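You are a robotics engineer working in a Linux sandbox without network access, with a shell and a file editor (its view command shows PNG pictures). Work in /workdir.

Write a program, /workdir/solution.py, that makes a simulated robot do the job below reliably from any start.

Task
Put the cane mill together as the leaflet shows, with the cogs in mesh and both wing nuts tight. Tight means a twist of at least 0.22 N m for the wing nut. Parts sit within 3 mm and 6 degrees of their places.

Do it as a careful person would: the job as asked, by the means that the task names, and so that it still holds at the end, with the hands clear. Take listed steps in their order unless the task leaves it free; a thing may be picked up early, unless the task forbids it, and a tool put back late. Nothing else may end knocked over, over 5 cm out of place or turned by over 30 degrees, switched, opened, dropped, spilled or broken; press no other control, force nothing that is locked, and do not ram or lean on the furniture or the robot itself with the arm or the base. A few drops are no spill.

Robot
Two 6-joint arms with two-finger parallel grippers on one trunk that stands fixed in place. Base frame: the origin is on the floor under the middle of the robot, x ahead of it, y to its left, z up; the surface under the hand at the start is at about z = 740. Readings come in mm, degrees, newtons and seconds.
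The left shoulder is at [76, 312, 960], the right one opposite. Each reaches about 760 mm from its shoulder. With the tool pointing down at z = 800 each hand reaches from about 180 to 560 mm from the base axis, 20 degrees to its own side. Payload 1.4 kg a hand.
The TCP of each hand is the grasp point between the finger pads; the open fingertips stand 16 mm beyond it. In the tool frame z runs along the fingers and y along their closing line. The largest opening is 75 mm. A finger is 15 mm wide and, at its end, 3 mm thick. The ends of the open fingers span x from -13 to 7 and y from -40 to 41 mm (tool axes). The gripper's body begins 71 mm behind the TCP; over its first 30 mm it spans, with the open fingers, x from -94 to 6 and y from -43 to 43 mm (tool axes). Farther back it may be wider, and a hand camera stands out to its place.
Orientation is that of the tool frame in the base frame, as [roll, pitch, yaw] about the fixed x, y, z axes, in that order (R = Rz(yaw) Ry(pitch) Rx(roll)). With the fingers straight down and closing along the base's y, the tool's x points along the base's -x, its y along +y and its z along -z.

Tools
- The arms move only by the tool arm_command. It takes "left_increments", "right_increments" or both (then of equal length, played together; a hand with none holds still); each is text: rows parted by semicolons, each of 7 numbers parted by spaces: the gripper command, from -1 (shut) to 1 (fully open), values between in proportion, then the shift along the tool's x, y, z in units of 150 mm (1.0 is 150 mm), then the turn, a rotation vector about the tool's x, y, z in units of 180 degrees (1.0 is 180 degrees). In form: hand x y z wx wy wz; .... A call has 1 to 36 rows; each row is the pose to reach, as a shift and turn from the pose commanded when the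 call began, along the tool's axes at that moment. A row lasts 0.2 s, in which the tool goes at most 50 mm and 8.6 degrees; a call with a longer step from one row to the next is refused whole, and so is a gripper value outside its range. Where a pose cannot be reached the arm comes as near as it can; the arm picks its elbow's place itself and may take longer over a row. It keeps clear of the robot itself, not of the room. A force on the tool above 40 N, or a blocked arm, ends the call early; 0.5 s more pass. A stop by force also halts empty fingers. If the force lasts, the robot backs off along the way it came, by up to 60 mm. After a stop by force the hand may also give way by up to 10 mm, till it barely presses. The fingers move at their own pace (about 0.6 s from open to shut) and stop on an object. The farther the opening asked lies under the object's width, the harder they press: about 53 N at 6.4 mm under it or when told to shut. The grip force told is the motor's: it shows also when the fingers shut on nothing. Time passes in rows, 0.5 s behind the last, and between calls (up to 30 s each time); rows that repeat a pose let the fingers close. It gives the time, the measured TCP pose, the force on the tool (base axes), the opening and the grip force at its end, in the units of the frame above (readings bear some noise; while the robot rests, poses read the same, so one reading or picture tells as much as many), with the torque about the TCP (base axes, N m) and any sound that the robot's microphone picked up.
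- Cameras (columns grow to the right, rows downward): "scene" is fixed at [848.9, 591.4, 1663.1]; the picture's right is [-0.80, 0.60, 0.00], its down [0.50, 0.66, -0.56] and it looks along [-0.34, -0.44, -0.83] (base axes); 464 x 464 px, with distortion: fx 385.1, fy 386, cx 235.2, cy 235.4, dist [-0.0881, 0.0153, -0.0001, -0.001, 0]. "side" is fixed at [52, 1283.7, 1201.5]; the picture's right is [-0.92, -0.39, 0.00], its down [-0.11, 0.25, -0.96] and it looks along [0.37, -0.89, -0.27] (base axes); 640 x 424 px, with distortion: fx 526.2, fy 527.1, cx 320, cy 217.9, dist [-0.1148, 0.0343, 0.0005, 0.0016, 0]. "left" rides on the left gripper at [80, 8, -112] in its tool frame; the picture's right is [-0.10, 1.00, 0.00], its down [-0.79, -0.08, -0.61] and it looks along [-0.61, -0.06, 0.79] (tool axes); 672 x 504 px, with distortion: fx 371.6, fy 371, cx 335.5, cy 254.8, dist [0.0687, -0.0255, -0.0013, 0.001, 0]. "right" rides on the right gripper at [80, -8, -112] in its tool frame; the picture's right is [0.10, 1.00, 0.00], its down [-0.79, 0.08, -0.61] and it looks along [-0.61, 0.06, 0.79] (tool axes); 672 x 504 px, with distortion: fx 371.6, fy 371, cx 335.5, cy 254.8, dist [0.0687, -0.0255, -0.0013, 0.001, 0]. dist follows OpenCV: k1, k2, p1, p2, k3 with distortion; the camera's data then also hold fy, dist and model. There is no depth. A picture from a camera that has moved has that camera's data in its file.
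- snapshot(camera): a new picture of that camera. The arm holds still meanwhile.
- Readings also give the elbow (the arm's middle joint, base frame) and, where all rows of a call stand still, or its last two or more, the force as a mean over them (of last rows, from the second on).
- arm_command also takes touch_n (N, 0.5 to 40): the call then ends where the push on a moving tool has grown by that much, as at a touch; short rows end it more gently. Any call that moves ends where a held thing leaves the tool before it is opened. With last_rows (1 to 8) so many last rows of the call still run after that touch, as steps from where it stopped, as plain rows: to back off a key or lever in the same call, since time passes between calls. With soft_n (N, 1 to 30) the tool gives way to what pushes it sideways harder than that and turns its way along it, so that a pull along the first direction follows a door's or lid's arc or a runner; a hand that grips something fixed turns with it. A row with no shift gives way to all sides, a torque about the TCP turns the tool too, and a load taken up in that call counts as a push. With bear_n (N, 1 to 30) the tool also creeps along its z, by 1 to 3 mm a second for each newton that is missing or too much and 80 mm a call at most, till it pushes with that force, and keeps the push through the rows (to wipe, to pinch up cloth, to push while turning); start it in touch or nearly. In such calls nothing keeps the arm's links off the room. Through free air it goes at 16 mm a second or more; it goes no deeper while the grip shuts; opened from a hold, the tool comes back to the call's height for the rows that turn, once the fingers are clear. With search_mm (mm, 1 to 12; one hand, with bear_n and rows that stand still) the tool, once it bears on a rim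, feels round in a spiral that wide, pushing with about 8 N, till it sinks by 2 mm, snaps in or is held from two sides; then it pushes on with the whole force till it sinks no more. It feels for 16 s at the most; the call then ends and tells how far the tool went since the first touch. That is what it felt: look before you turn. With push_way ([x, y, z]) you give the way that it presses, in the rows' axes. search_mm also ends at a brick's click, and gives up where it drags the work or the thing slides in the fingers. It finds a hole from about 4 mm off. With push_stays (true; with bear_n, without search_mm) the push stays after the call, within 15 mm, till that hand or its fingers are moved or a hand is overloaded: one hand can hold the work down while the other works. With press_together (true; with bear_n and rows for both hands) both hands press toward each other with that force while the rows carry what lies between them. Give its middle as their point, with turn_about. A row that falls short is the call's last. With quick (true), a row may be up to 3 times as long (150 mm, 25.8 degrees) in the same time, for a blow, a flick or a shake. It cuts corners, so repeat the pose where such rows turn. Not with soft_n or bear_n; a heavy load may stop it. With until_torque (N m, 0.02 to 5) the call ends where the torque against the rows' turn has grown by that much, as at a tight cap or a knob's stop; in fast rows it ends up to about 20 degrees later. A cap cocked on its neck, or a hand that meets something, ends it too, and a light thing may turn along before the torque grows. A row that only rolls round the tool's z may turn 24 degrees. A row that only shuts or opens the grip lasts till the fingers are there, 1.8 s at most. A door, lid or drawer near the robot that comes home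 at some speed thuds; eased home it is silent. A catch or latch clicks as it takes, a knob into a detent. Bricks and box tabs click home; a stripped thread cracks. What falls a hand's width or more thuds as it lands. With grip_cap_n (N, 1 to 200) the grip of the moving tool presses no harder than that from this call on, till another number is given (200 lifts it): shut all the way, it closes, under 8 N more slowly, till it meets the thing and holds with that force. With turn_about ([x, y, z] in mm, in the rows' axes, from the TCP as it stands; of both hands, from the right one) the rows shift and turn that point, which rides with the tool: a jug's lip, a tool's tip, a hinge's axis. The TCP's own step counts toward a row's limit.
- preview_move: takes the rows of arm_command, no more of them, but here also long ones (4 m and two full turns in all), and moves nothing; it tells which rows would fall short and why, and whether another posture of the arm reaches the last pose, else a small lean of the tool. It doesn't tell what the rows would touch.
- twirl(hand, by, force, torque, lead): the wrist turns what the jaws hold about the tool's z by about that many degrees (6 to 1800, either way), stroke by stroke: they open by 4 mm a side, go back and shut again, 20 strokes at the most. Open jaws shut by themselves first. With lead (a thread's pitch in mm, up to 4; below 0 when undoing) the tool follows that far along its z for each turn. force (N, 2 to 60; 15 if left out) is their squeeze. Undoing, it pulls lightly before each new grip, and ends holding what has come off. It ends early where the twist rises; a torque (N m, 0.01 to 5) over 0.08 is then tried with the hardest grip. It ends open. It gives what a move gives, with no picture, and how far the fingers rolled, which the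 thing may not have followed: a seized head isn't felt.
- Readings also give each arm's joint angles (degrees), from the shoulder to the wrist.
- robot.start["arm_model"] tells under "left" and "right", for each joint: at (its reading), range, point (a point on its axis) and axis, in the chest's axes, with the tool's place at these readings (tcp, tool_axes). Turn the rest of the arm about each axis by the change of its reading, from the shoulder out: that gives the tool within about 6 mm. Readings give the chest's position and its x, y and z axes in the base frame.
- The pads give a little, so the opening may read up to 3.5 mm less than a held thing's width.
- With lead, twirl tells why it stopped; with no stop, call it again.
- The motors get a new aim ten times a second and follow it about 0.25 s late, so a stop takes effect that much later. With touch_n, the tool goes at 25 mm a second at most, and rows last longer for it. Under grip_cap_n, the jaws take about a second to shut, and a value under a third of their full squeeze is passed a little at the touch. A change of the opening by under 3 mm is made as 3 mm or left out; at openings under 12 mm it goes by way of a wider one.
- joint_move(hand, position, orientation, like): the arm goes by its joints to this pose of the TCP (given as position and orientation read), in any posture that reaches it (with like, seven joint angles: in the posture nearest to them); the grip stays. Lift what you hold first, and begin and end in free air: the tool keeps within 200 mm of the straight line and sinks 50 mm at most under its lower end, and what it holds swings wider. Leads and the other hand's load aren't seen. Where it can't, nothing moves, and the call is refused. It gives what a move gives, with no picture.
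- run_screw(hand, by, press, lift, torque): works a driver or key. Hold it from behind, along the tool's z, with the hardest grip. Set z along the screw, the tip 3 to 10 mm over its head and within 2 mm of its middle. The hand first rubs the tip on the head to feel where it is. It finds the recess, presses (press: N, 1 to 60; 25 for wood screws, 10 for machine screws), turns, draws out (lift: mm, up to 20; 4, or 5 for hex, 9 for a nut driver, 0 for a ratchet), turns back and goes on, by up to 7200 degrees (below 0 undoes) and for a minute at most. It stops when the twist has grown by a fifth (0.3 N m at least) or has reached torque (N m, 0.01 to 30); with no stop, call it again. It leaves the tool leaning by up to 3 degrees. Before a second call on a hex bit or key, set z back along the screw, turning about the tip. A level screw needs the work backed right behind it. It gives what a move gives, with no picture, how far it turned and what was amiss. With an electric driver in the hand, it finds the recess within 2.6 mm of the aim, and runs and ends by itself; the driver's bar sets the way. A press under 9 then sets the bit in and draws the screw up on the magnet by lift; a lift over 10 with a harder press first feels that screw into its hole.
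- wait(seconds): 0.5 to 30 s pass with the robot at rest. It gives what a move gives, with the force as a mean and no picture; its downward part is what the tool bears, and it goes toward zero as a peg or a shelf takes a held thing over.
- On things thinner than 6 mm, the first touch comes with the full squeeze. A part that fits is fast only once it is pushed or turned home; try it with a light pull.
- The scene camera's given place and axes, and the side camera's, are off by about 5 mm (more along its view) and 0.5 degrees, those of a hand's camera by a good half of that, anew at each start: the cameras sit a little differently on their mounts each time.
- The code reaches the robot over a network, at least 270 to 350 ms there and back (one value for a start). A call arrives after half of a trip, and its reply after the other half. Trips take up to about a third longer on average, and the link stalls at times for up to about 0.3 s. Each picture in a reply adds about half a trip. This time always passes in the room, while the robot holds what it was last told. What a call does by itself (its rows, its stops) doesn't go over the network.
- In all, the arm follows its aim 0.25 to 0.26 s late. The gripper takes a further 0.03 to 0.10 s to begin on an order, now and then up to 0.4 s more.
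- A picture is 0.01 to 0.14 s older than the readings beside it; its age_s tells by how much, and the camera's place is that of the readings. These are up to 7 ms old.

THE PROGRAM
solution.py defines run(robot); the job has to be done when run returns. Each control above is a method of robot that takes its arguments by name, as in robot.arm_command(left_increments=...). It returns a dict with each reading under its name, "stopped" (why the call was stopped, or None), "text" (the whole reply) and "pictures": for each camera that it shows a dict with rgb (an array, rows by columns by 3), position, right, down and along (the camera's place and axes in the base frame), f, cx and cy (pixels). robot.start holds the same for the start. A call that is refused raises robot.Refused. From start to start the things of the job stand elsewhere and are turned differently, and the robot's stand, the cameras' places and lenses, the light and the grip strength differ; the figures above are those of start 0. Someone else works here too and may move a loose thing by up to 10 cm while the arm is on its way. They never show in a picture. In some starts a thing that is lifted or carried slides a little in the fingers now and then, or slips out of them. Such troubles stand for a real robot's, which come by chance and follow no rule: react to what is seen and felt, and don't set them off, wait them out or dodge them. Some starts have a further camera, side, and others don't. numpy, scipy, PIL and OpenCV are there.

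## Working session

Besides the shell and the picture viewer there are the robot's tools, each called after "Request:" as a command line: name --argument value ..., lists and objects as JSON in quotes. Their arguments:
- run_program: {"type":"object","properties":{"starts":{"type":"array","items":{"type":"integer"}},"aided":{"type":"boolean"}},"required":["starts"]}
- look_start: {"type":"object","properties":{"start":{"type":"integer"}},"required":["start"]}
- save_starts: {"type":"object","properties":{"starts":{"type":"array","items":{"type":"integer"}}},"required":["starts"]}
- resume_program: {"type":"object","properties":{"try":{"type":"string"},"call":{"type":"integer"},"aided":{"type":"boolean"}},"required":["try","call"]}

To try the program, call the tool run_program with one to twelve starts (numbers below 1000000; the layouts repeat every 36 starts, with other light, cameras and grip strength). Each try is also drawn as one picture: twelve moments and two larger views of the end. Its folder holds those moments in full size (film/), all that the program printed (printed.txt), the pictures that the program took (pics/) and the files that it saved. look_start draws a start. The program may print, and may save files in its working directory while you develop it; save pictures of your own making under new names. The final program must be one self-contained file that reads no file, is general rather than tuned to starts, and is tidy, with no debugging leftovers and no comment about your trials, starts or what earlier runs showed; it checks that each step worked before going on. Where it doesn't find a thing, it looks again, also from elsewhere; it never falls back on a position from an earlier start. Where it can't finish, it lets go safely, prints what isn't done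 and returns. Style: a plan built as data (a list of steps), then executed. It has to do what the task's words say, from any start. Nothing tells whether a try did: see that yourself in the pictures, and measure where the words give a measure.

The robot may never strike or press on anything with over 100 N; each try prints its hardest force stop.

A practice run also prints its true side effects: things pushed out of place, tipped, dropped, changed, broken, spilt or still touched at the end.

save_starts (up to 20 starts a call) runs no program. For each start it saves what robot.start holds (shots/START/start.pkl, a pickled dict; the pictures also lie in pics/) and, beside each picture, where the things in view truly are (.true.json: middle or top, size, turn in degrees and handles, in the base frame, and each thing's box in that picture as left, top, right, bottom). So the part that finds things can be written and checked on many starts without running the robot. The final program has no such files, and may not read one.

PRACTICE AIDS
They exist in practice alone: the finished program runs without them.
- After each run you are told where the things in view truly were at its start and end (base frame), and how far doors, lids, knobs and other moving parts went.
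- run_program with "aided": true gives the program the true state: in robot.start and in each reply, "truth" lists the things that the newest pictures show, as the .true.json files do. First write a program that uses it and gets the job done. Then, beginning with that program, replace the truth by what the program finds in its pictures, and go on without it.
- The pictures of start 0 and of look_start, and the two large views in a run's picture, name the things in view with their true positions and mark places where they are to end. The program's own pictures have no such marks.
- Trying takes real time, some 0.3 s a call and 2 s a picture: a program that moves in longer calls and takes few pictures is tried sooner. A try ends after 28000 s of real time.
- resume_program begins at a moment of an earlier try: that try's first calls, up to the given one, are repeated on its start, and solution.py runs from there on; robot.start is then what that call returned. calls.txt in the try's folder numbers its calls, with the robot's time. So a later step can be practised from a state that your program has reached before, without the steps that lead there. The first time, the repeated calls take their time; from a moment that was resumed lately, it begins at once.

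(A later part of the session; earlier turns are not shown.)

```bash
cd /workdir; ls; ls src dev runs; wc -l src/*; cat src/a_head.py src/b_solids.py src/c_models.py
```

```text
dev
pics
runs
shots
solution.py
src
start0
dev:
S5.pkl
__pycache__
an1.py
bed.pkl
beds0.pkl
col.pkl
fake.py
fitarm.py
fitbed.py
fitfinger.py
fitfinger0.py
fitnut.py
fitparts.py
fitparts2.py
fitparts3.py
frame5.py
harness.py
kin0.py
lib.py
m0.png
m1.png
m2.png
mont.py
sba.py
t1.py
t2.py
t3.py
views5.pkl
views5t.pkl
xp.py

runs:
002_start1
004_start0
005_start0
006_start0
006_start2
006_start3
007_start0
007_start2
008_start0
009_start1
009_start10
009_start11
009_start12
009_start14
009_start2
009_start22
009_start25
009_start3
009_start35
009_start4
009_start7
010_start13
010_start24
010_start30
010_start33
010_start4
010_start7
011_start24
011_start33
011_start4
012_start24
012_start4
013_start24
013_start4
014_start4

src:
a_head.py
b_solids.py
c_models.py
d_vision.py
e_fit.py
f_arm.py
g_find.py
h_cell.py
i_survey.py
j_grasp.py
  100 src/a_head.py
  162 src/b_solids.py
  106 src/c_models.py
  186 src/d_vision.py
   91 src/e_fit.py
  214 src/f_arm.py
   81 src/g_find.py
  124 src/h_cell.py
  140 src/i_survey.py
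  112 src/j_grasp.py
 1316 total
"""Assembles the cane mill with two arms, guided by the hand cameras.

Every part has a small solid model. Fitting the models' edges to pictures gives the places of
the parts and, against the fixed bed, the errors of the arms. Lengths are mm, angles degrees.
"""
import functools
import itertools
from typing import NamedTuple

import cv2
import numpy as np
from scipy.linalg import block_diag
from scipy.optimize import least_squares
from scipy.spatial import ConvexHull
from scipy.spatial.transform import Rotation

cv2.setNumThreads(1)

# ---------------------------------------------------------------------------------- geometry

UP = np.array([0.0, 0.0, 1.0])


def vec(*values):
    return np.array(values, float)


def norm(v):
    return float(np.linalg.norm(v))


def wrap(angle, period=360.0):
    return (angle + period / 2) % period - period / 2


def rot_x(angle):
    c, s = np.cos(np.radians(angle)), np.sin(np.radians(angle))
    return np.array([[1.0, 0, 0], [0, c, -s], [0, s, c]])


def rot_y(angle):
    c, s = np.cos(np.radians(angle)), np.sin(np.radians(angle))
    return np.array([[c, 0, s], [0, 1.0, 0], [-s, 0, c]])


def rot_z(angle):
    c, s = np.cos(np.radians(angle)), np.sin(np.radians(angle))
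    return np.array([[c, -s, 0], [s, c, 0], [0, 0, 1.0]])


def turn(rotation_vector):
    return cv2.Rodrigues(np.radians(np.asarray(rotation_vector, float)))[0]


def turn_of(matrix):
    return Rotation.from_matrix(matrix).as_rotvec(degrees=True)


class Pose:
    """A place p and axes R; pose @ other chains two poses, pose(points) carries points."""

    def __init__(self, p=(0, 0, 0), R=np.eye(3)):
        self.p, self.R = np.array(p, float), np.array(R, float)

    def __matmul__(self, other):
        return Pose(self.p + self.R @ other.p, self.R @ other.R)

    def __call__(self, points):
        return np.asarray(points, float) @ self.R.T + self.p

    def inv(self):
        return Pose(-self.R.T @ self.p, self.R.T)

    def shifted(self, shift):
        return Pose(self.p + shift, self.R)

    def nudged(self, step):
        """Shifted by step[:3] and turned about its own place by step[3:], in the outer axes."""
        return Pose(self.p + step[:3], turn(step[3:]) @ self.R)

    def minus(self, other):
        """The step that nudges other into this pose."""
        return np.r_[self.p - other.p, turn_of(self.R @ other.R.T)]

    def turned_about(self, point, matrix):
        return Pose(point + matrix @ (self.p - point), matrix @ self.R)

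    @property
    def yaw(self):
        return float(np.degrees(np.arctan2(self.R[1, 0], self.R[0, 0])))

    @property
    def tilt(self):
        return float(np.degrees(np.arccos(np.clip(self.R[2, 2], -1, 1))))


def upright(x, y, z, yaw=0.0):
    return Pose((x, y, z), rot_z(yaw))


# ------------------------------------------------------------------------------ solid models

def spread(count):
    return (np.arange(count) + 0.5) / count


class Block:
    """A convex solid with flat faces. Edges that lie lower than floor are not looked for."""

    def __init__(self, corners, weight=1.0, floor=-np.inf, step=3.0):
        self.corners = np.array(corners, float)
        planes = ConvexHull(self.corners).equations
        self.planes = planes[np.unique(np.round(planes, 4) + 0.0, axis=0, return_index=True)[1]]
        on = np.abs(self.corners @ self.planes[:, :3].T + self.planes[:, 3]) < 1e-3
        points, tangents, faces = [np.zeros((0, 3))], [np.zeros((0, 3))], [np.zeros((0, 2), int)]
        for i, j in itertools.combinations(range(len(self.corners)), 2):
            shared = np.flatnonzero(on[i] & on[j])
            a, b = self.corners[i], self.corners[j]
            if weight and len(shared) >= 2 and max(a[2], b[2]) > floor:
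                count = max(1, int(norm(b - a) / step + 0.37))
                points.append(a + np.outer(spread(count), b - a))
                tangents.append(np.tile((b - a) / norm(b - a), (count, 1)))
                faces.append(np.tile(shared[:2], (count, 1)))
        self.points, self.tangents = np.vstack(points), np.vstack(tangents)
        self.faces, self.weight = np.vstack(faces), weight

    def edges(self, eye):
        facing = self.planes[:, :3] @ eye + self.planes[:, 3] > 0
        fronts = facing[self.faces].sum(1)
        return self.points, self.tangents, self.weight * np.choose(fronts, [0.0, 1.0, 0.6])


class Rim:
    """A level circle that shows as an edge and hides nothing, such as the mouth of a hole."""
    planes = corners = None

    def __init__(self, radius, z, at=(0, 0), weight=1.0, step=2.0, faces_up=True):
        angles = 2 * np.pi * spread(int(np.clip(2 * np.pi * radius / step + 0.37, 10, 60)))
        self.outward = np.c_[np.cos(angles), np.sin(angles), 0 * angles]
        self.points = self.outward * radius + (*at, z)
        self.tangents = np.cross(UP, self.outward)
        self.weight, self.sense = weight, 1 if faces_up else -1

    def edges(self, eye):
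        seen = self.sense * (eye[2] - self.points[0, 2]) > 0
        return self.points, self.tangents, np.full(len(self.points), self.weight * seen)


class Wire:
    """A bent line that shows as an edge from everywhere and hides nothing."""
    planes = corners = None

    def __init__(self, bends, weight=1.0, step=2.0):
        points, tangents = [], []
        for a, b in zip(np.array(bends[:-1], float), np.array(bends[1:], float)):
            count = max(2, int(norm(b - a) / step + 0.37))
            points.append(a + np.outer(spread(count), b - a))
            tangents.append(np.tile((b - a) / norm(b - a), (count, 1)))
        self.points, self.tangents, self.weight = np.vstack(points), np.vstack(tangents), weight

    def edges(self, eye):
        return self.points, self.tangents, np.full(len(self.points), self.weight)


class Round:
    """An upright cylinder or cone; weights are those of its lower rim, outline and upper rim."""

    def __init__(self, radius, low, high, at=(0, 0), top_radius=None, weights=(0, 1, 1), step=2.5):
        self.radii = vec(radius, top_radius or radius)
        self.low, self.high, self.at, self.weights = low, high, vec(*at, 0), weights
        self.rims = [Rim(r, z, at, step=step) for r, z in zip(self.radii, (low, high))]
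        self.slope = (self.radii[0] - self.radii[1]) / (high - low)
        self.levels = spread(max(1, int((high - low) / step + 0.37)))
        angles = 2 * np.pi * spread(12)
        ring = np.c_[np.cos(angles), np.sin(angles), 0 * angles]
        self.corners = np.vstack([self.at + ring * r + z * UP for r, z in zip(self.radii, (low, high))])
        normals = (ring + self.slope * UP) / np.hypot(1, self.slope)
        offsets = -np.einsum("ij,ij->i", normals, self.at + ring * radius * 0.966 + low * UP)
        self.planes = np.vstack([np.c_[normals, offsets], [0, 0, 1, -high], [0, 0, -1, low]])

    def edges(self, eye):
        found = []
        for rim, weight, sense in zip(self.rims, self.weights[::2], (-1, 1)):
            sight = eye - rim.points
            wall = np.einsum("ij,ij->i", rim.outward + self.slope * UP, sight) > 0
            fronts = wall.astype(int) + (sense * sight[:, 2] > 0)
            found.append((rim.points, rim.tangents, weight * np.choose(fronts, [0.0, 1.0, 0.6])))
        sight = eye - self.at - self.low * UP
        cosine = (self.radii[0] - self.slope * sight[2]) / max(norm(sight[:2]), 1e-6)
        for sense in (-1, 1):
            angle = np.arctan2(sight[1], sight[0]) + sense * np.arccos(np.clip(cosine, -1, 1))
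            out = vec(np.cos(angle), np.sin(angle), 0)
            a = self.at + out * self.radii[0] + self.low * UP
            b = self.at + out * self.radii[1] + self.high * UP
            count = len(self.levels)
            found.append((a + np.outer(self.levels, b - a), np.tile((b - a) / norm(b - a), (count, 1)),
                          np.full(count, self.weights[1] * (abs(cosine) < 1))))
        return [np.concatenate(column) for column in zip(*found)]


def box(xs, ys, zs, **options):
    return Block(list(itertools.product(xs, ys, zs)), **options)


class Model:
    """The shapes that make up one thing, in its own frame."""

    def __init__(self, *shapes):
        self.shapes = shapes
        self.solids = [shape for shape in shapes if shape.planes is not None]
        self.corners = np.vstack([solid.corners for solid in self.solids])
        most = max(len(solid.planes) for solid in self.solids)
        self.planes = np.array([np.resize(solid.planes, (most, 4)) for solid in self.solids])
        self.middle = (self.corners.min(0) + self.corners.max(0)) / 2
        self.radius = np.linalg.norm(self.corners - self.middle, axis=1).max()

    def edges(self, eye):
        """Points, tangents and weights of the edges that face an eye."""
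        return [np.concatenate(column) for column in zip(*(s.edges(eye) for s in self.shapes))]

    def hides(self, eye, points, grown=-0.25):
        """Which points lie in or behind this thing, seen from the eye."""
        rays = points - eye
        share = np.clip(rays @ (self.middle - eye) / np.einsum("ij,ij->i", rays, rays), 0, 1)
        hidden = np.linalg.norm(eye + rays * share[:, None] - self.middle, axis=1) < self.radius + 3
        if hidden.any():
            outside = (self.planes[..., :3] @ eye + self.planes[..., 3] - grown)[..., None]
            rate = self.planes[..., :3] @ rays[hidden].T
            cross = -outside / np.where(np.abs(rate) < 1e-9, 1e-9, rate)
            enter = np.where(rate <= -1e-9, cross, 0).max(1)
            leave = np.where(rate > -1e-9, cross, 1).min(1)
            hidden[hidden] = (np.maximum(enter, 0) < np.minimum(leave, 1)).any(0)
        return hidden

    def gaps(self, points):
        """How far each point lies outside this thing (a little less near its corners)."""
        return (self.planes[..., :3] @ points.T + self.planes[..., 3:]).max(1).min(0)

    def body(self):
        """The biggest of the solids."""
        return Model(max(self.solids, key=lambda solid: np.ptp(solid.corners, axis=0).prod()))

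    def paint(self):
        """Some points inside the body, whose colour in a picture stands for the thing's."""
        points = self.body.skin(self.body.radius / 6)
        return self.body.middle + 0.7 * (points[::len(points) // 80 + 1] - self.body.middle)

    def skin(self, step):
        """Points that cover the surface at about this spacing."""
        low, high = self.corners.min(0), self.corners.max(0)
        axes = [np.linspace(a, b, int((b - a) / step) + 2) for a, b in zip(low, high)]
        grid = np.stack(np.meshgrid(*axes), -1).reshape(-1, 3)
        heights = self.planes[..., :3] @ grid.T + self.planes[..., 3:]
        solid = heights.max(1).argmin(0)
        heights = heights[solid, :, np.arange(len(grid))]
        gaps, normals = heights.max(1), self.planes[solid, heights.argmax(1), :3]
        points = (grid - normals * gaps[:, None])[np.abs(gaps) < 0.55 * step]
        return np.vstack([points[self.gaps(points) < 0.3], self.corners])


# ---------------------------------------------------------------------------------- the mill
# Each part's frame stands under its axis. The bed's lies on its top, in the middle hole, with
# x along the row of holes to the right and y away from the spout.

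TABLE = 740.0
BED_HEIGHT = 34.0
HOLES, RODS, PEGS, RECESS = (-52, 0, 52), (-112, 112), ((3, -44), (49, -44)), (-46, -54)


def roller(*top):
    tooth = [(r, side * half, z) for r, half in ((21, 2.8), (28.8, 1.6)) for side in (-1, 1) for z in (72, 81)]
    tooth += [(r, 0, z) for r in (21, 28.8) for z in (69, 84)]
    teeth = [Block(tooth @ rot_z(30 * k).T, weight=0.15) for k in range(12)]
    return Model(Round(6, 1, 16, weights=(0.5, 1, 0)), Round(22, 16, 86, weights=(1, 1, 1)), *teeth, *top)


def wing_nut():
    outline = [(6, 1.5), (6, 10), (11.3, 19.2), (18, 20.8), (21.8, 16), (20.3, 8), (15, 3)]
    wings = [Block([(side * x, y, z) for x, z in outline for y in (-2.2, 2.2)], weight=0.6, floor=11, step=1.5)
             for side in (-1, 1)]
    return Model(Round(8.2, 0, 11, weights=(0.2, 0.3, 1), step=1.5), Rim(4.45, 11, weight=2, step=1.5), *wings)


MODELS = {
    "bed": Model(box((-145, 145), (-82, 46), (-BED_HEIGHT, 0), floor=-1, step=5),
                 Rim(22.6, 0, RECESS, step=3), *[Rim(10.6, 0, (x, 0)) for x in HOLES],
                 *[Round(4, 0, 113.5, (x, 0), weights=(0, 0.5, 1), step=4) for x in RODS],
                 *[Round(2.5, 0, 10, at, weights=(0, 0, 0)) for at in PEGS]),
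    "leaflet": Model(Block([(x, y, z) for x in (-218, 218) for y, z in ((-85, 0), (85, 0), (0, 285))], step=8)),
    "rack": Model(box((-118, 118), (-26, 26), (0, 22), floor=1, step=5)),
    "bush": Model(Round(10, 0, 12, weights=(0.5, 1, 0), step=2), Round(14, 12, 19, weights=(1, 1, 1), step=2),
                  Rim(7, 19, weight=0.4)),
    "side roller": roller(Round(6, 86, 113, weights=(0, 1, 0.5))),
    "drive roller": roller(Round(6, 86, 130, weights=(0, 1, 0)),
                           box((-4.3, 4.3), (-4.3, 4.3), (130, 146), floor=131, step=2)),
    "post": Model(box((-15, 15), (-15, 15), (0, 82)), Rim(4.8, 82)),
    "beam": Model(box((-130, 130), (-22, 22), (0, 18), step=4),
                  *[Rim(10.6, 18, (x, 0)) for x in HOLES], *[Rim(4.7, 18, (x, 0)) for x in RODS]),
    "guide": Model(box((-33, 33), (-7, 7), (0, 62))),
    "strainer": Model(Round(22, 0, 24, weights=(0.4, 1, 1)), Rim(19.2, 24)),
    "crank": Model(box((-13, 13), (-13, 13), (0, 23), step=2), box((13, 128), (-8, 8), (0, 12)),
                   Round(4, 12, 43, (118, 0))),
    "grip": Model(Round(11.5, 0, 38, top_radius=13, weights=(0.5, 1, 0)),
                  Round(13, 38, 46, top_radius=9, weights=(1, 1, 1))),
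    "wing nut": wing_nut(),
}

# The turn after which a thing is the same again; round things are left out.
PERIODS = {"bed": 360, "leaflet": 180, "rack": 180, "side roller": 30, "drive roller": 90, "post": 90,
           "beam": 180, "guide": 180, "crank": 360, "wing nut": 180}

# Ranges of redness, blueness and brightness, as logarithms against the bare table.
GREEN = (-0.9, -0.25), (-0.5, 0.15), (-3, 1)
WOOD = (0.1, 0.37), (-0.46, -0.16), (-1.5, 0.6)
IRON_RED = (0.33, 0.7), (-0.5, 0.08), (-3, 0)
COLOURS = {
    "bed": GREEN, "beam": GREEN, "rack": WOOD, "post": WOOD, "side roller": IRON_RED, "drive roller": IRON_RED,
    "leaflet": ((-0.25, -0.02), (0.02, 0.3), (0.15, 2)),
    "bush": ((-0.05, 0.55), (-1.05, -0.46), (-2, 0.8)),
    "guide": ((0.08, 0.45), (-1.5, -0.8), (-1.3, 0.6)),
    "crank": ((0.6, 1.5), (-0.3, 0.25), (-2.2, 0.3)),
    "grip": ((0.1, 0.48), (-0.33, 0.08), (-3, -0.7)),
    "strainer": ((-0.22, 0.04), (-0.06, 0.25), (-2, -0.35)),
    "wing nut": ((-0.25, 0.12), (-0.2, 0.25), (-4, 2)),
}

# ---------------------------------------------------------------------------------- the hands
# A finger's sections are (z, least x, greatest x, thickness) in the tool's frame.

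FINGER = ((15.5, -6, 6, 2.6), (6.7, -13, 6.6, 4.2), (-11.5, -29, 6.7, 7.4), (-31, -46, 7, 15),
          (-52, -78, 7, 24), (-71, -94, 7, 24))
FINGER_LINES = (((7.2, 2.7, 13.6), (7.3, 7.3, -12.7), (7.5, 9.6, -19.7), (7.6, 14.6, -31.7), (7.6, 23.4, -52.7)),
                ((-5.3, 0.25, 13.1), (-12.1, 0.1, 5.4), (-23.9, 0.55, -8.1), (-38.9, 1.55, -25.1)),
                ((6.4, 0.3, 14.1), (6.4, 1.7, 14.1)))
PALM = box((-94, 7), (-43, 43), (-101, -71), weight=0)
WRIST = Model(box((-85, 0), (-40, 40), (-210, -101), weight=0), box((0, 106), (-30, 30), (-140, -97), weight=0))
FOREARM = Model(box((-60, 60), (-48, 48), (0, 300), weight=0))


@functools.lru_cache(None)
def hand_model(opening):
    return Model(PALM, *[Block([(x, side * (opening / 2 + y), z) for z, *xs, thickness in sections
                                for x in xs for y in (0, thickness)], weight=0)
                         for side in (-1, 1) for sections in (FINGER[:3], FINGER[2:])])


def finger_outline(opening):
    return Model(PALM, *[Wire([(x, side * (opening / 2 + y), z) for x, y, z in line], step=1.5)
                         for side in (-1, 1) for line in FINGER_LINES])


def beads(a, b, radius):
    """Balls (x, y, z, radius) that fill a rod from a to b."""
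    count = int(norm(np.subtract(b, a)) / (0.7 * radius)) + 2
    return np.c_[np.linspace(a, b, count), np.full(count, radius)]


@functools.lru_cache(None)
def hand_balls(opening, side):
    fingers = Model(*hand_model(opening).solids[1:])
    fine, coarse = fingers.skin(4.5), hand_model(opening).skin(7.5)
    points = np.vstack([fine[fine[:, 2] > -20], coarse[coarse[:, 2] <= -20]])
    return np.vstack([np.c_[points, np.zeros(len(points))], beads((-44, 0, -125), (-44, 0, -170), 35),
                      beads((-10, 0, -125), (70, 8 * side, -122), 12), [(85, 8 * side, -118, 21)]])
```

```bash
cd /workdir; cat src/f_arm.py src/h_cell.py
```

```text
# ------------------------------------------------------------------------------------ an arm
# A posture is the six angles that move, counted so that both arms share one chain of links.

LINKS = np.array([[(0, 0, 0), (0, 0, 1)], [(20, 0, 0), (0, 1, 0)], [(0, 0, 264), (0, 1, 0)],
                  [(-60, 0, 245), (0, 1, 0)], [(0, 0, 73.9), (1, 0, 0)], [(0, 0, 0), (0, 0, 1)]])
FLANGE = vec(44, 0, 166.4)
LOWEST, HIGHEST = vec(-100, -80, 32, -83, -83, -113), vec(100, 112, 168, 83, 83, 113)
STIFFNESS = np.radians([80, 80, 80, 10, 10, 10])            # N m per degree
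FRICTION = vec(0.2, 1.15, 0.9, 0.7, 0.68, 0.7)              # degrees that a joint trails its command
PLAY = vec(0.07, 0.05, 0.05, 0.08, 0.1, 0.1)                # degrees that no calibration explains
# An arm's errors: joint offsets, sag per N m, shift of the shoulder, shift and turn of the hand.
USUAL_ERRORS = vec(*[0] * 6, 0, 0.1, 0.1, 0.3, 0.3, 0, *[0] * 9)
ERROR_SIZES = vec(*[2.0] * 6, 0.01, 0.06, 0.06, 0.2, 0.2, 0.1, 2, 2, 2, 1.2, 1.2, 1.5, 0.2, 0.2, 0.2)


def chain(posture):
    """The joints' places and axes and the tool's pose, counted from the shoulder."""
    place, R, places, axes = np.zeros(3), np.eye(3), [], []
    for angle, (link, axis) in zip(posture, LINKS):
        place = place + R @ link
        places.append(place)
        axes.append(R @ axis)
        R = R @ turn(axis * angle)
    return np.array(places), np.array(axes), Pose(place + R @ FLANGE, R)


def unchain(pose):
    """The posture that puts the tool at this pose; the elbow stays straight if it is too far."""
    wrist = pose.p - pose.R @ FLANGE
    swing = np.degrees(np.arctan2(wrist[1], wrist[0]))
    R = rot_z(-swing) @ pose.R
    lean, dip = np.degrees([np.arcsin(np.clip(-R[1, 2], -1, 1)), np.arctan2(R[0, 2], R[2, 2]) % (2 * np.pi)])
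    roll = Pose(R=rot_x(-lean) @ rot_y(-dip) @ R).yaw
    out, _, up = vec(norm(wrist[:2]), 0, wrist[2]) - LINKS[1, 0] - rot_y(dip) @ LINKS[4, 0]
    upper, lower = norm(LINKS[2, 0]), norm(LINKS[3, 0])
    bend = np.arccos(np.clip((out ** 2 + up ** 2 - upper ** 2 - lower ** 2) / (2 * upper * lower), -1, 1))
    shoulder = np.degrees(np.arctan2(out, up) - np.arctan2(lower * np.sin(bend), upper + lower * np.cos(bend)))
    elbow = np.degrees(bend - np.arctan2(*LINKS[3, 0, ::2]))
    return vec(swing, shoulder, elbow, dip - shoulder - elbow, lean, roll)


def lever_rates(places, axes, point):
    """The point's shift per radian of each joint, which is also its torque per newton."""
    return np.cross(axes, point - places).T


def own_weight(posture):
    """The torques that the arm's weight puts on its joints."""
    places, axes, tool = chain(posture)
    torques = np.zeros(6)
    for point, weight, joints in ((places[2], 10, 2), (places[3], 8, 3), (tool((-40, 0, -115)), 12, 6)):
        torques[:joints] -= weight * lever_rates(places, axes, point)[2, :joints] / 1000
    return torques


def aimed(heading, pitch):
    """The tool's axes with the fingers closing level and leaning by pitch toward the heading."""
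    return rot_z(heading) @ rot_y(-pitch) @ np.diag([-1.0, 1, -1])


def eased(count):
    return 0.5 - 0.5 * np.cos(np.pi * np.arange(1, count + 1) / count)


class Arm:
    """One arm: where its hand truly is, and commands that make up for its soft, sticky joints."""

    def __init__(self, robot, name):
        self.robot, self.name, self.side = robot, name, 1 if name == "left" else -1
        self.shoulder = np.round(robot.start["chest position"]) + vec(60, 300 * self.side, 0)
        self.errors, self.fix = USUAL_ERRORS.copy(), Pose()
        self.bias, self.band, self.ways = np.zeros(6), FRICTION.copy(), np.zeros(6)
        self.opening, self.strain = 75.0, np.zeros(6)
        self.held, self.grasp, self.weight = None, None, 0.0
        self.read(robot.start)
        self.sent = self.posture.copy()
        self.mount = chain(self.posture)[2].shifted(self.shoulder).inv() @ View(robot.start["pictures"][name]).pose

    def read(self, reply):
        R = Rotation.from_euler("xyz", reply[self.name + "_orientation"], degrees=True).as_matrix()
        self.posture = unchain(Pose(reply[self.name + "_position"] - self.shoulder, R))
        self.width, self.reply = reply[self.name + "_width"], reply

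    def tool_at(self, posture, errors=None):
        """The hand's true pose when the joints read this posture."""
        offsets, sag, shift, hand = np.split(self.errors if errors is None else errors, [6, 12, 15])
        tool = chain(posture + offsets + sag * own_weight(posture + offsets))[2]
        return tool.shifted(self.shoulder + shift) @ Pose().nudged(hand) @ self.fix

    def posture_for(self, pose):
        offsets, sag, shift, hand = np.split(self.errors, [6, 12, 15])
        angles = unchain((pose @ (Pose().nudged(hand) @ self.fix).inv()).shifted(-self.shoulder - shift))
        return angles - offsets - sag * own_weight(angles - sag * own_weight(angles))

    @property
    def tool(self):
        return self.tool_at(self.posture)

    def room(self, pose):
        """How many degrees the joint nearest to its limit has left at this pose."""
        posture = self.posture_for(pose)
        return min((posture - LOWEST).min(), (HIGHEST - posture).min())

    def torques(self, force, point):
        """The joint torques with which a point in the tool's frame gives this force."""
        places, axes, tool = chain(self.posture)
        return force @ lever_rates(places, axes, tool(point)) / 1000

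    def send(self, commands, opening=None, **options):
        """Plays postures as rows, adding rows where a step is too long. Returns why it stopped."""
        self.opening = self.opening if opening is None else opening
        rows, last = [], self.sent
        for command in commands:
            step = chain(command)[2].minus(chain(last)[2])
            rows += list(np.linspace(last, command, 2 + int(max(norm(step[:3]) / 46, norm(step[3:]) / 8)))[1:])
            last = command
        for first in range(0, len(rows), 36):
            origin, lines = chain(self.sent)[2].inv(), []
            for row in rows[first:first + 36]:
                step = origin @ chain(row)[2]
                numbers = self.opening / 37.5 - 1, *step.p / 150, *turn_of(step.R) / 180
                lines.append(" ".join(f"{number:.6f}" for number in numbers))
            reply = self.robot.arm_command(**{self.name + "_increments": ";".join(lines)}, **options)
            self.read(reply)
            self.sent = rows[first:first + 36][-1]
            if "commanded pose is now" in reply["text"]:
                self.sent, self.ways, self.strain = self.posture.copy(), np.zeros(6), np.zeros(6)
            if reply["stopped"]:
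                return reply["stopped"]
        return None

    def follow(self, postures, push=0.0, learn=True, rest=1, **options):
        """Goes through the postures, leading each joint by its friction; push adds joint torques."""
        if self.weight:
            push = push + self.torques(self.weight * UP, self.grasp(self.held.model.middle))
        commands, last, lead = [], self.posture, self.sent - self.posture - self.strain
        moved, strains = np.zeros(6), np.linspace(self.strain, push / STIFFNESS, len(postures) + 1)[1:]
        for posture, self.strain in zip(postures, strains):
            going = np.abs(posture - last) > 0.03
            ways = np.where(going, np.sign(posture - last), self.ways)
            lead = np.where(going, self.bias + ways * self.band, lead)
            moved = np.where(ways == self.ways, moved, 0) + np.abs(posture - last) * going
            last, self.ways = np.where(going, posture, last), ways
            commands.append(last + lead + self.strain)
        stopped = self.send(commands + commands[-1:] * rest, **options)
        if learn and not stopped:
            surprise = (self.sent - self.strain - self.posture - self.bias - self.ways * self.band) * (moved > 0)
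            self.bias += 0.6 * surprise
            self.band = np.clip(self.band + 0.4 * surprise * self.ways, 0.5 * FRICTION, 1.6 * FRICTION)
        return stopped

    def travel(self, corners, pace=1.0, **options):
        """Goes by the joints from corner to corner, slowing down at each."""
        postures, last = [], self.posture
        for corner in corners:
            poses = [chain(posture)[2] for posture in np.linspace(last, corner, 5)]
            steps = [b.minus(a) for a, b in zip(poses, poses[1:])]
            length = 4 * max(max(norm(step[:3]) / 42, norm(step[3:]) / 7.5) for step in steps)
            postures += [last + share * (corner - last) for share in eased(2 + int(1.5 * length / pace))]
            last = corner
        return self.follow(postures, **options)

    def line(self, start, goal, speed):
        """The postures of a straight move at about this many mm a second."""
        step = goal.minus(start)
        count = 1 + int(max(norm(step[:3]), 3 * norm(step[3:])) / (0.2 * speed) + 0.7)
        return [self.posture_for(start.nudged(share * step)) for share in eased(count)]

    def slide(self, goal, speed=60.0, **options):
        return self.follow(self.line(self.tool, goal, speed), **options)

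    def settle(self, goal, within=0.4, tries=4):
        """Corrects the hand's pose until it is within so many mm (and about as many degrees)."""
        for _ in range(tries):
            miss = goal.minus(self.tool)
            if norm(miss[:3]) < within and norm(miss[3:]) < within:
                break
            self.follow([self.posture_for(goal)], rest=2)

    def grip(self, opening, **options):
        return self.send([self.sent] * 3, opening=opening, **options)

    def snapshot(self):
        view = View(self.robot.snapshot(camera=self.name)["pictures"][self.name])
        view.pose = self.tool @ self.mount
        view.screens = [(hand_model(round(self.width)), self.mount.inv(), 1.5)]
        return view

    def find_mount(self, view):
        """Fits the camera's place on the hand to the outline of the fingers in its picture."""
        hand, pose, screens = Thing("hand", Pose(), finger_outline(self.width)), view.pose, view.screens
        view.pose, view.screens = self.mount, []
        fit([view], [hand], [], {view: loose(3, 3, 4, 0.1, 0.1, 0.1)}, (10, 8, 6, 4, 3, 2, 1.5, 1, 1))
        self.mount, view.pose, view.screens = view.pose, pose, screens

    def balls(self, posture, opening, load=None):
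        """Balls that cover the hand, what it holds (points in the tool's frame) and the forearm."""
        places, _, tool = chain(posture + self.errors[:6] + self.errors[6:12] * own_weight(posture))
        hand = hand_balls(2 * round(opening / 2), self.side)
        if load is not None:
            hand = np.vstack([hand, np.c_[load, np.zeros(len(load))]])
        links = np.r_[np.linspace(places[2], places[3], 10), np.linspace(places[3], places[4], 4)]
        centres = np.vstack([self.tool_at(posture)(hand[:, :3]), links + self.shoulder])
        return centres, np.r_[hand[:, 3], np.full(len(links), 48)]

    def limbs(self):
        """The hand, wrist and forearm as things that stand in the other arm's way and view."""
        places, axes, _ = chain(self.posture + self.errors[:6])
        along = (places[3] - places[2]) / norm(places[3] - places[2])
        forearm = Pose(places[2] + self.shoulder, np.array([np.cross(axes[2], along), axes[2], along]).T)
        return [Thing("arm", self.tool, hand_model(round(self.width))), Thing("arm", self.tool, WRIST),
                Thing("arm", forearm, FOREARM)]


# ------------------------------------------------------------------------------ the workplace

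class Trouble(Exception):
    """Something did not go as planned."""


class Cell:
    """Both arms and all that stands on the table: safe ways to move, and looking at things."""

    def __init__(self, robot):
        self.robot, self.things, self.bed = robot, [], None
        self.arms = {name: Arm(robot, name) for name in ("left", "right")}
        self.dice = np.random.default_rng(0)

    def other(self, arm):
        return self.arms["right" if arm.side > 0 else "left"]

    def loose(self, kind):
        """The things of this kind that are not built in yet."""
        return [thing for thing in self.things if thing.kind == kind and not thing.fitted]

    def clearances(self, arm, postures, opening=None, load=None, ignore=(), tips=True):
        """For each posture, how near the arm and its load come to anything (40 mm at the most).

        Without tips, the ends of the fingers count as 6 mm higher: they may come close to what is under them.
        """
        balls = [arm.balls(posture, arm.width if opening is None else opening, load) for posture in postures]
        centres, radii = np.array([ball[0] for ball in balls]), balls[0][1]
        if not tips:
            for ball, posture in zip(centres, postures):
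                ends = np.linalg.norm(ball - arm.tool_at(posture).p, axis=1) < 55
                ball[ends, 2] = np.maximum(ball[ends, 2], ball[ends, 2].min() + 6)
        gaps = np.minimum(centres[..., 2] - radii - TABLE, 40)
        reach = (radii + 40)[:, None]
        low, high = centres - reach, centres + reach
        lowest, highest = low.min((0, 1)), high.max((0, 1))
        for thing in self.things + self.other(arm).limbs():
            corners = thing.pose(thing.model.corners)
            least, most = corners.min(0), corners.max(0)
            if thing is not arm.held and thing not in ignore and (lowest < most).all() and (highest > least).all():
                near = (low < most).all(2) & (high > least).all(2)
                apart = thing.model.gaps(thing.pose.inv()(centres[near])) - np.broadcast_to(radii, near.shape)[near]
                gaps[near] = np.minimum(gaps[near], apart)
        return gaps.min(1)

    def route(self, arm, goal):
        """The corners of a short way to the goal posture that keeps well clear of everything."""
        load = arm.grasp(arm.held.model.skin(7)) if arm.held else None
        ends = np.array([arm.posture, goal])
        end_places = np.array([arm.tool_at(end).p for end in ends])
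        end_gaps = self.clearances(arm, ends, load=load)

        @functools.lru_cache(None)
        def clear(i, j):
            count = 3 + int(np.abs((corners[j] - corners[i]) * (9, 9, 7, 4, 3, 2)).sum() / 16)
            postures = np.linspace(corners[i], corners[j], count)
            for some in (postures[count // 2::count], postures[::3], postures[1::3], postures[2::3]):
                away = np.linalg.norm([arm.tool_at(posture).p - end_places for posture in some], axis=2)
                wanted = np.minimum((end_gaps - 3 + 0.12 * away).min(1), 22)
                if (self.clearances(arm, some, load=load) < wanted).any():
                    return False
            return True

        def effort(way):
            return sum(np.abs((corners[j] - corners[i]) * (1.4, 1.6, 1.2, 1, 1, 1)).max() + 6
                       for i, j in zip(way, way[1:]))

        raised = [[arm.posture_for(arm.tool_at(end).shifted(UP * rise)) for rise in (30, 70, 130)]
                  + [end + (0, -back, bend, back - bend, 0, 0) for back, bend in ((8, 0), (18, 4), (30, 16), (45, 25))]
                  for end in ends]
        between = [(ends[0] + share * (goal - ends[0])) + (0, -back, bend, 0.6 * (back - bend), 0, 0)
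                   for share in (0.3, 0.5, 0.7) for back, bend in ((8, 0), (18, 4), (30, 12), (45, 20))]
        corners = np.clip([*ends, *raised[0], *raised[1], *between], np.minimum(LOWEST, ends.min(0)),
                          np.maximum(HIGHEST, ends.max(0)))
        ways = [(0, *vias, 1) for count in range(3) for vias in itertools.permutations(range(2, len(corners)), count)]
        for way in sorted(ways, key=effort):
            if all(clear(*leg) for leg in sorted(zip(way, way[1:]))):
                return corners[list(way[1:])]
        raise Trouble(f"no clear way for the {arm.name} arm")

    def go(self, arm, pose, **options):
        arm.fix = Pose()
        stopped = arm.travel(self.route(arm, arm.posture_for(pose)), pace=0.8 if arm.held else 1.0, **options)
        if stopped:
            raise Trouble(f"the {arm.name} arm was stopped: {stopped}")

    def park(self, arm):
        """Takes the arm out of the other one's way."""
        if arm.side * arm.tool.p[1] < 330:
            self.go(arm, Pose((370, 400 * arm.side, TABLE + 230), aimed(0, 5)))

    def face(self, arm, point, distance, pitch, swing=0.0):
        """Takes the camera to where it sees the point, as nearly from this side as is safe."""
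        azimuth = np.degrees(np.arctan2(*(point - arm.shoulder)[1::-1]))
        sight = arm.mount((0, -0.36 * distance, distance))
        changes = itertools.product((0, 20, -20, 45, -45), (0, 10, -10, 20, 35), (0, 0.15, 0.3, 0.6, -0.2))
        for more_swing, more_pitch, farther in sorted(changes, key=lambda c: norm(np.multiply(c, (1, 1.5, 120)))):
            R = aimed(azimuth + swing + more_swing, pitch + more_pitch)
            pose = Pose(point - R @ (sight + farther * (sight - arm.mount.p)), R)
            if arm.room(pose) > 2 and self.clearances(arm, [arm.posture_for(pose)])[0] > 25:
                self.go(arm, pose, rest=2)
                return arm.snapshot()
        raise Trouble(f"the {arm.name} camera cannot get a view")

    def look(self, arm):
        """Takes a picture at the mill and corrects by it the hand's pose and that of what it holds."""
        view, held = arm.snapshot(), arm.held
        marks = [self.bed] + [thing for thing in self.things if thing.fitted and thing.kind in LANDMARKS]
        scene = [thing for thing in self.things if thing is not held]
        if held:
            view.screens.append((held.model, arm.mount.inv() @ arm.grasp, 1.5))
        fit([view], marks, scene, {view: loose(3, 3, 3, 0.5, 0.5, 0.5)}, (8, 6, 4, 3, 2, 1.5, 1, 1, 1))
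        arm.fix = arm.fix @ arm.tool.inv() @ view.pose @ arm.mount.inv()
        if held:
            view.screens.pop()
            held.pose = arm.tool @ arm.grasp
            fit([view], [held], scene, {held: loose(1, 0.5, 1, 0.3, 1, 1, axes=arm.tool.R)}, (5, 4, 3, 2, 1.5, 1, 1))
            arm.grasp = arm.tool.inv() @ held.pose
        return view


LANDMARKS = ("post", "beam")
```

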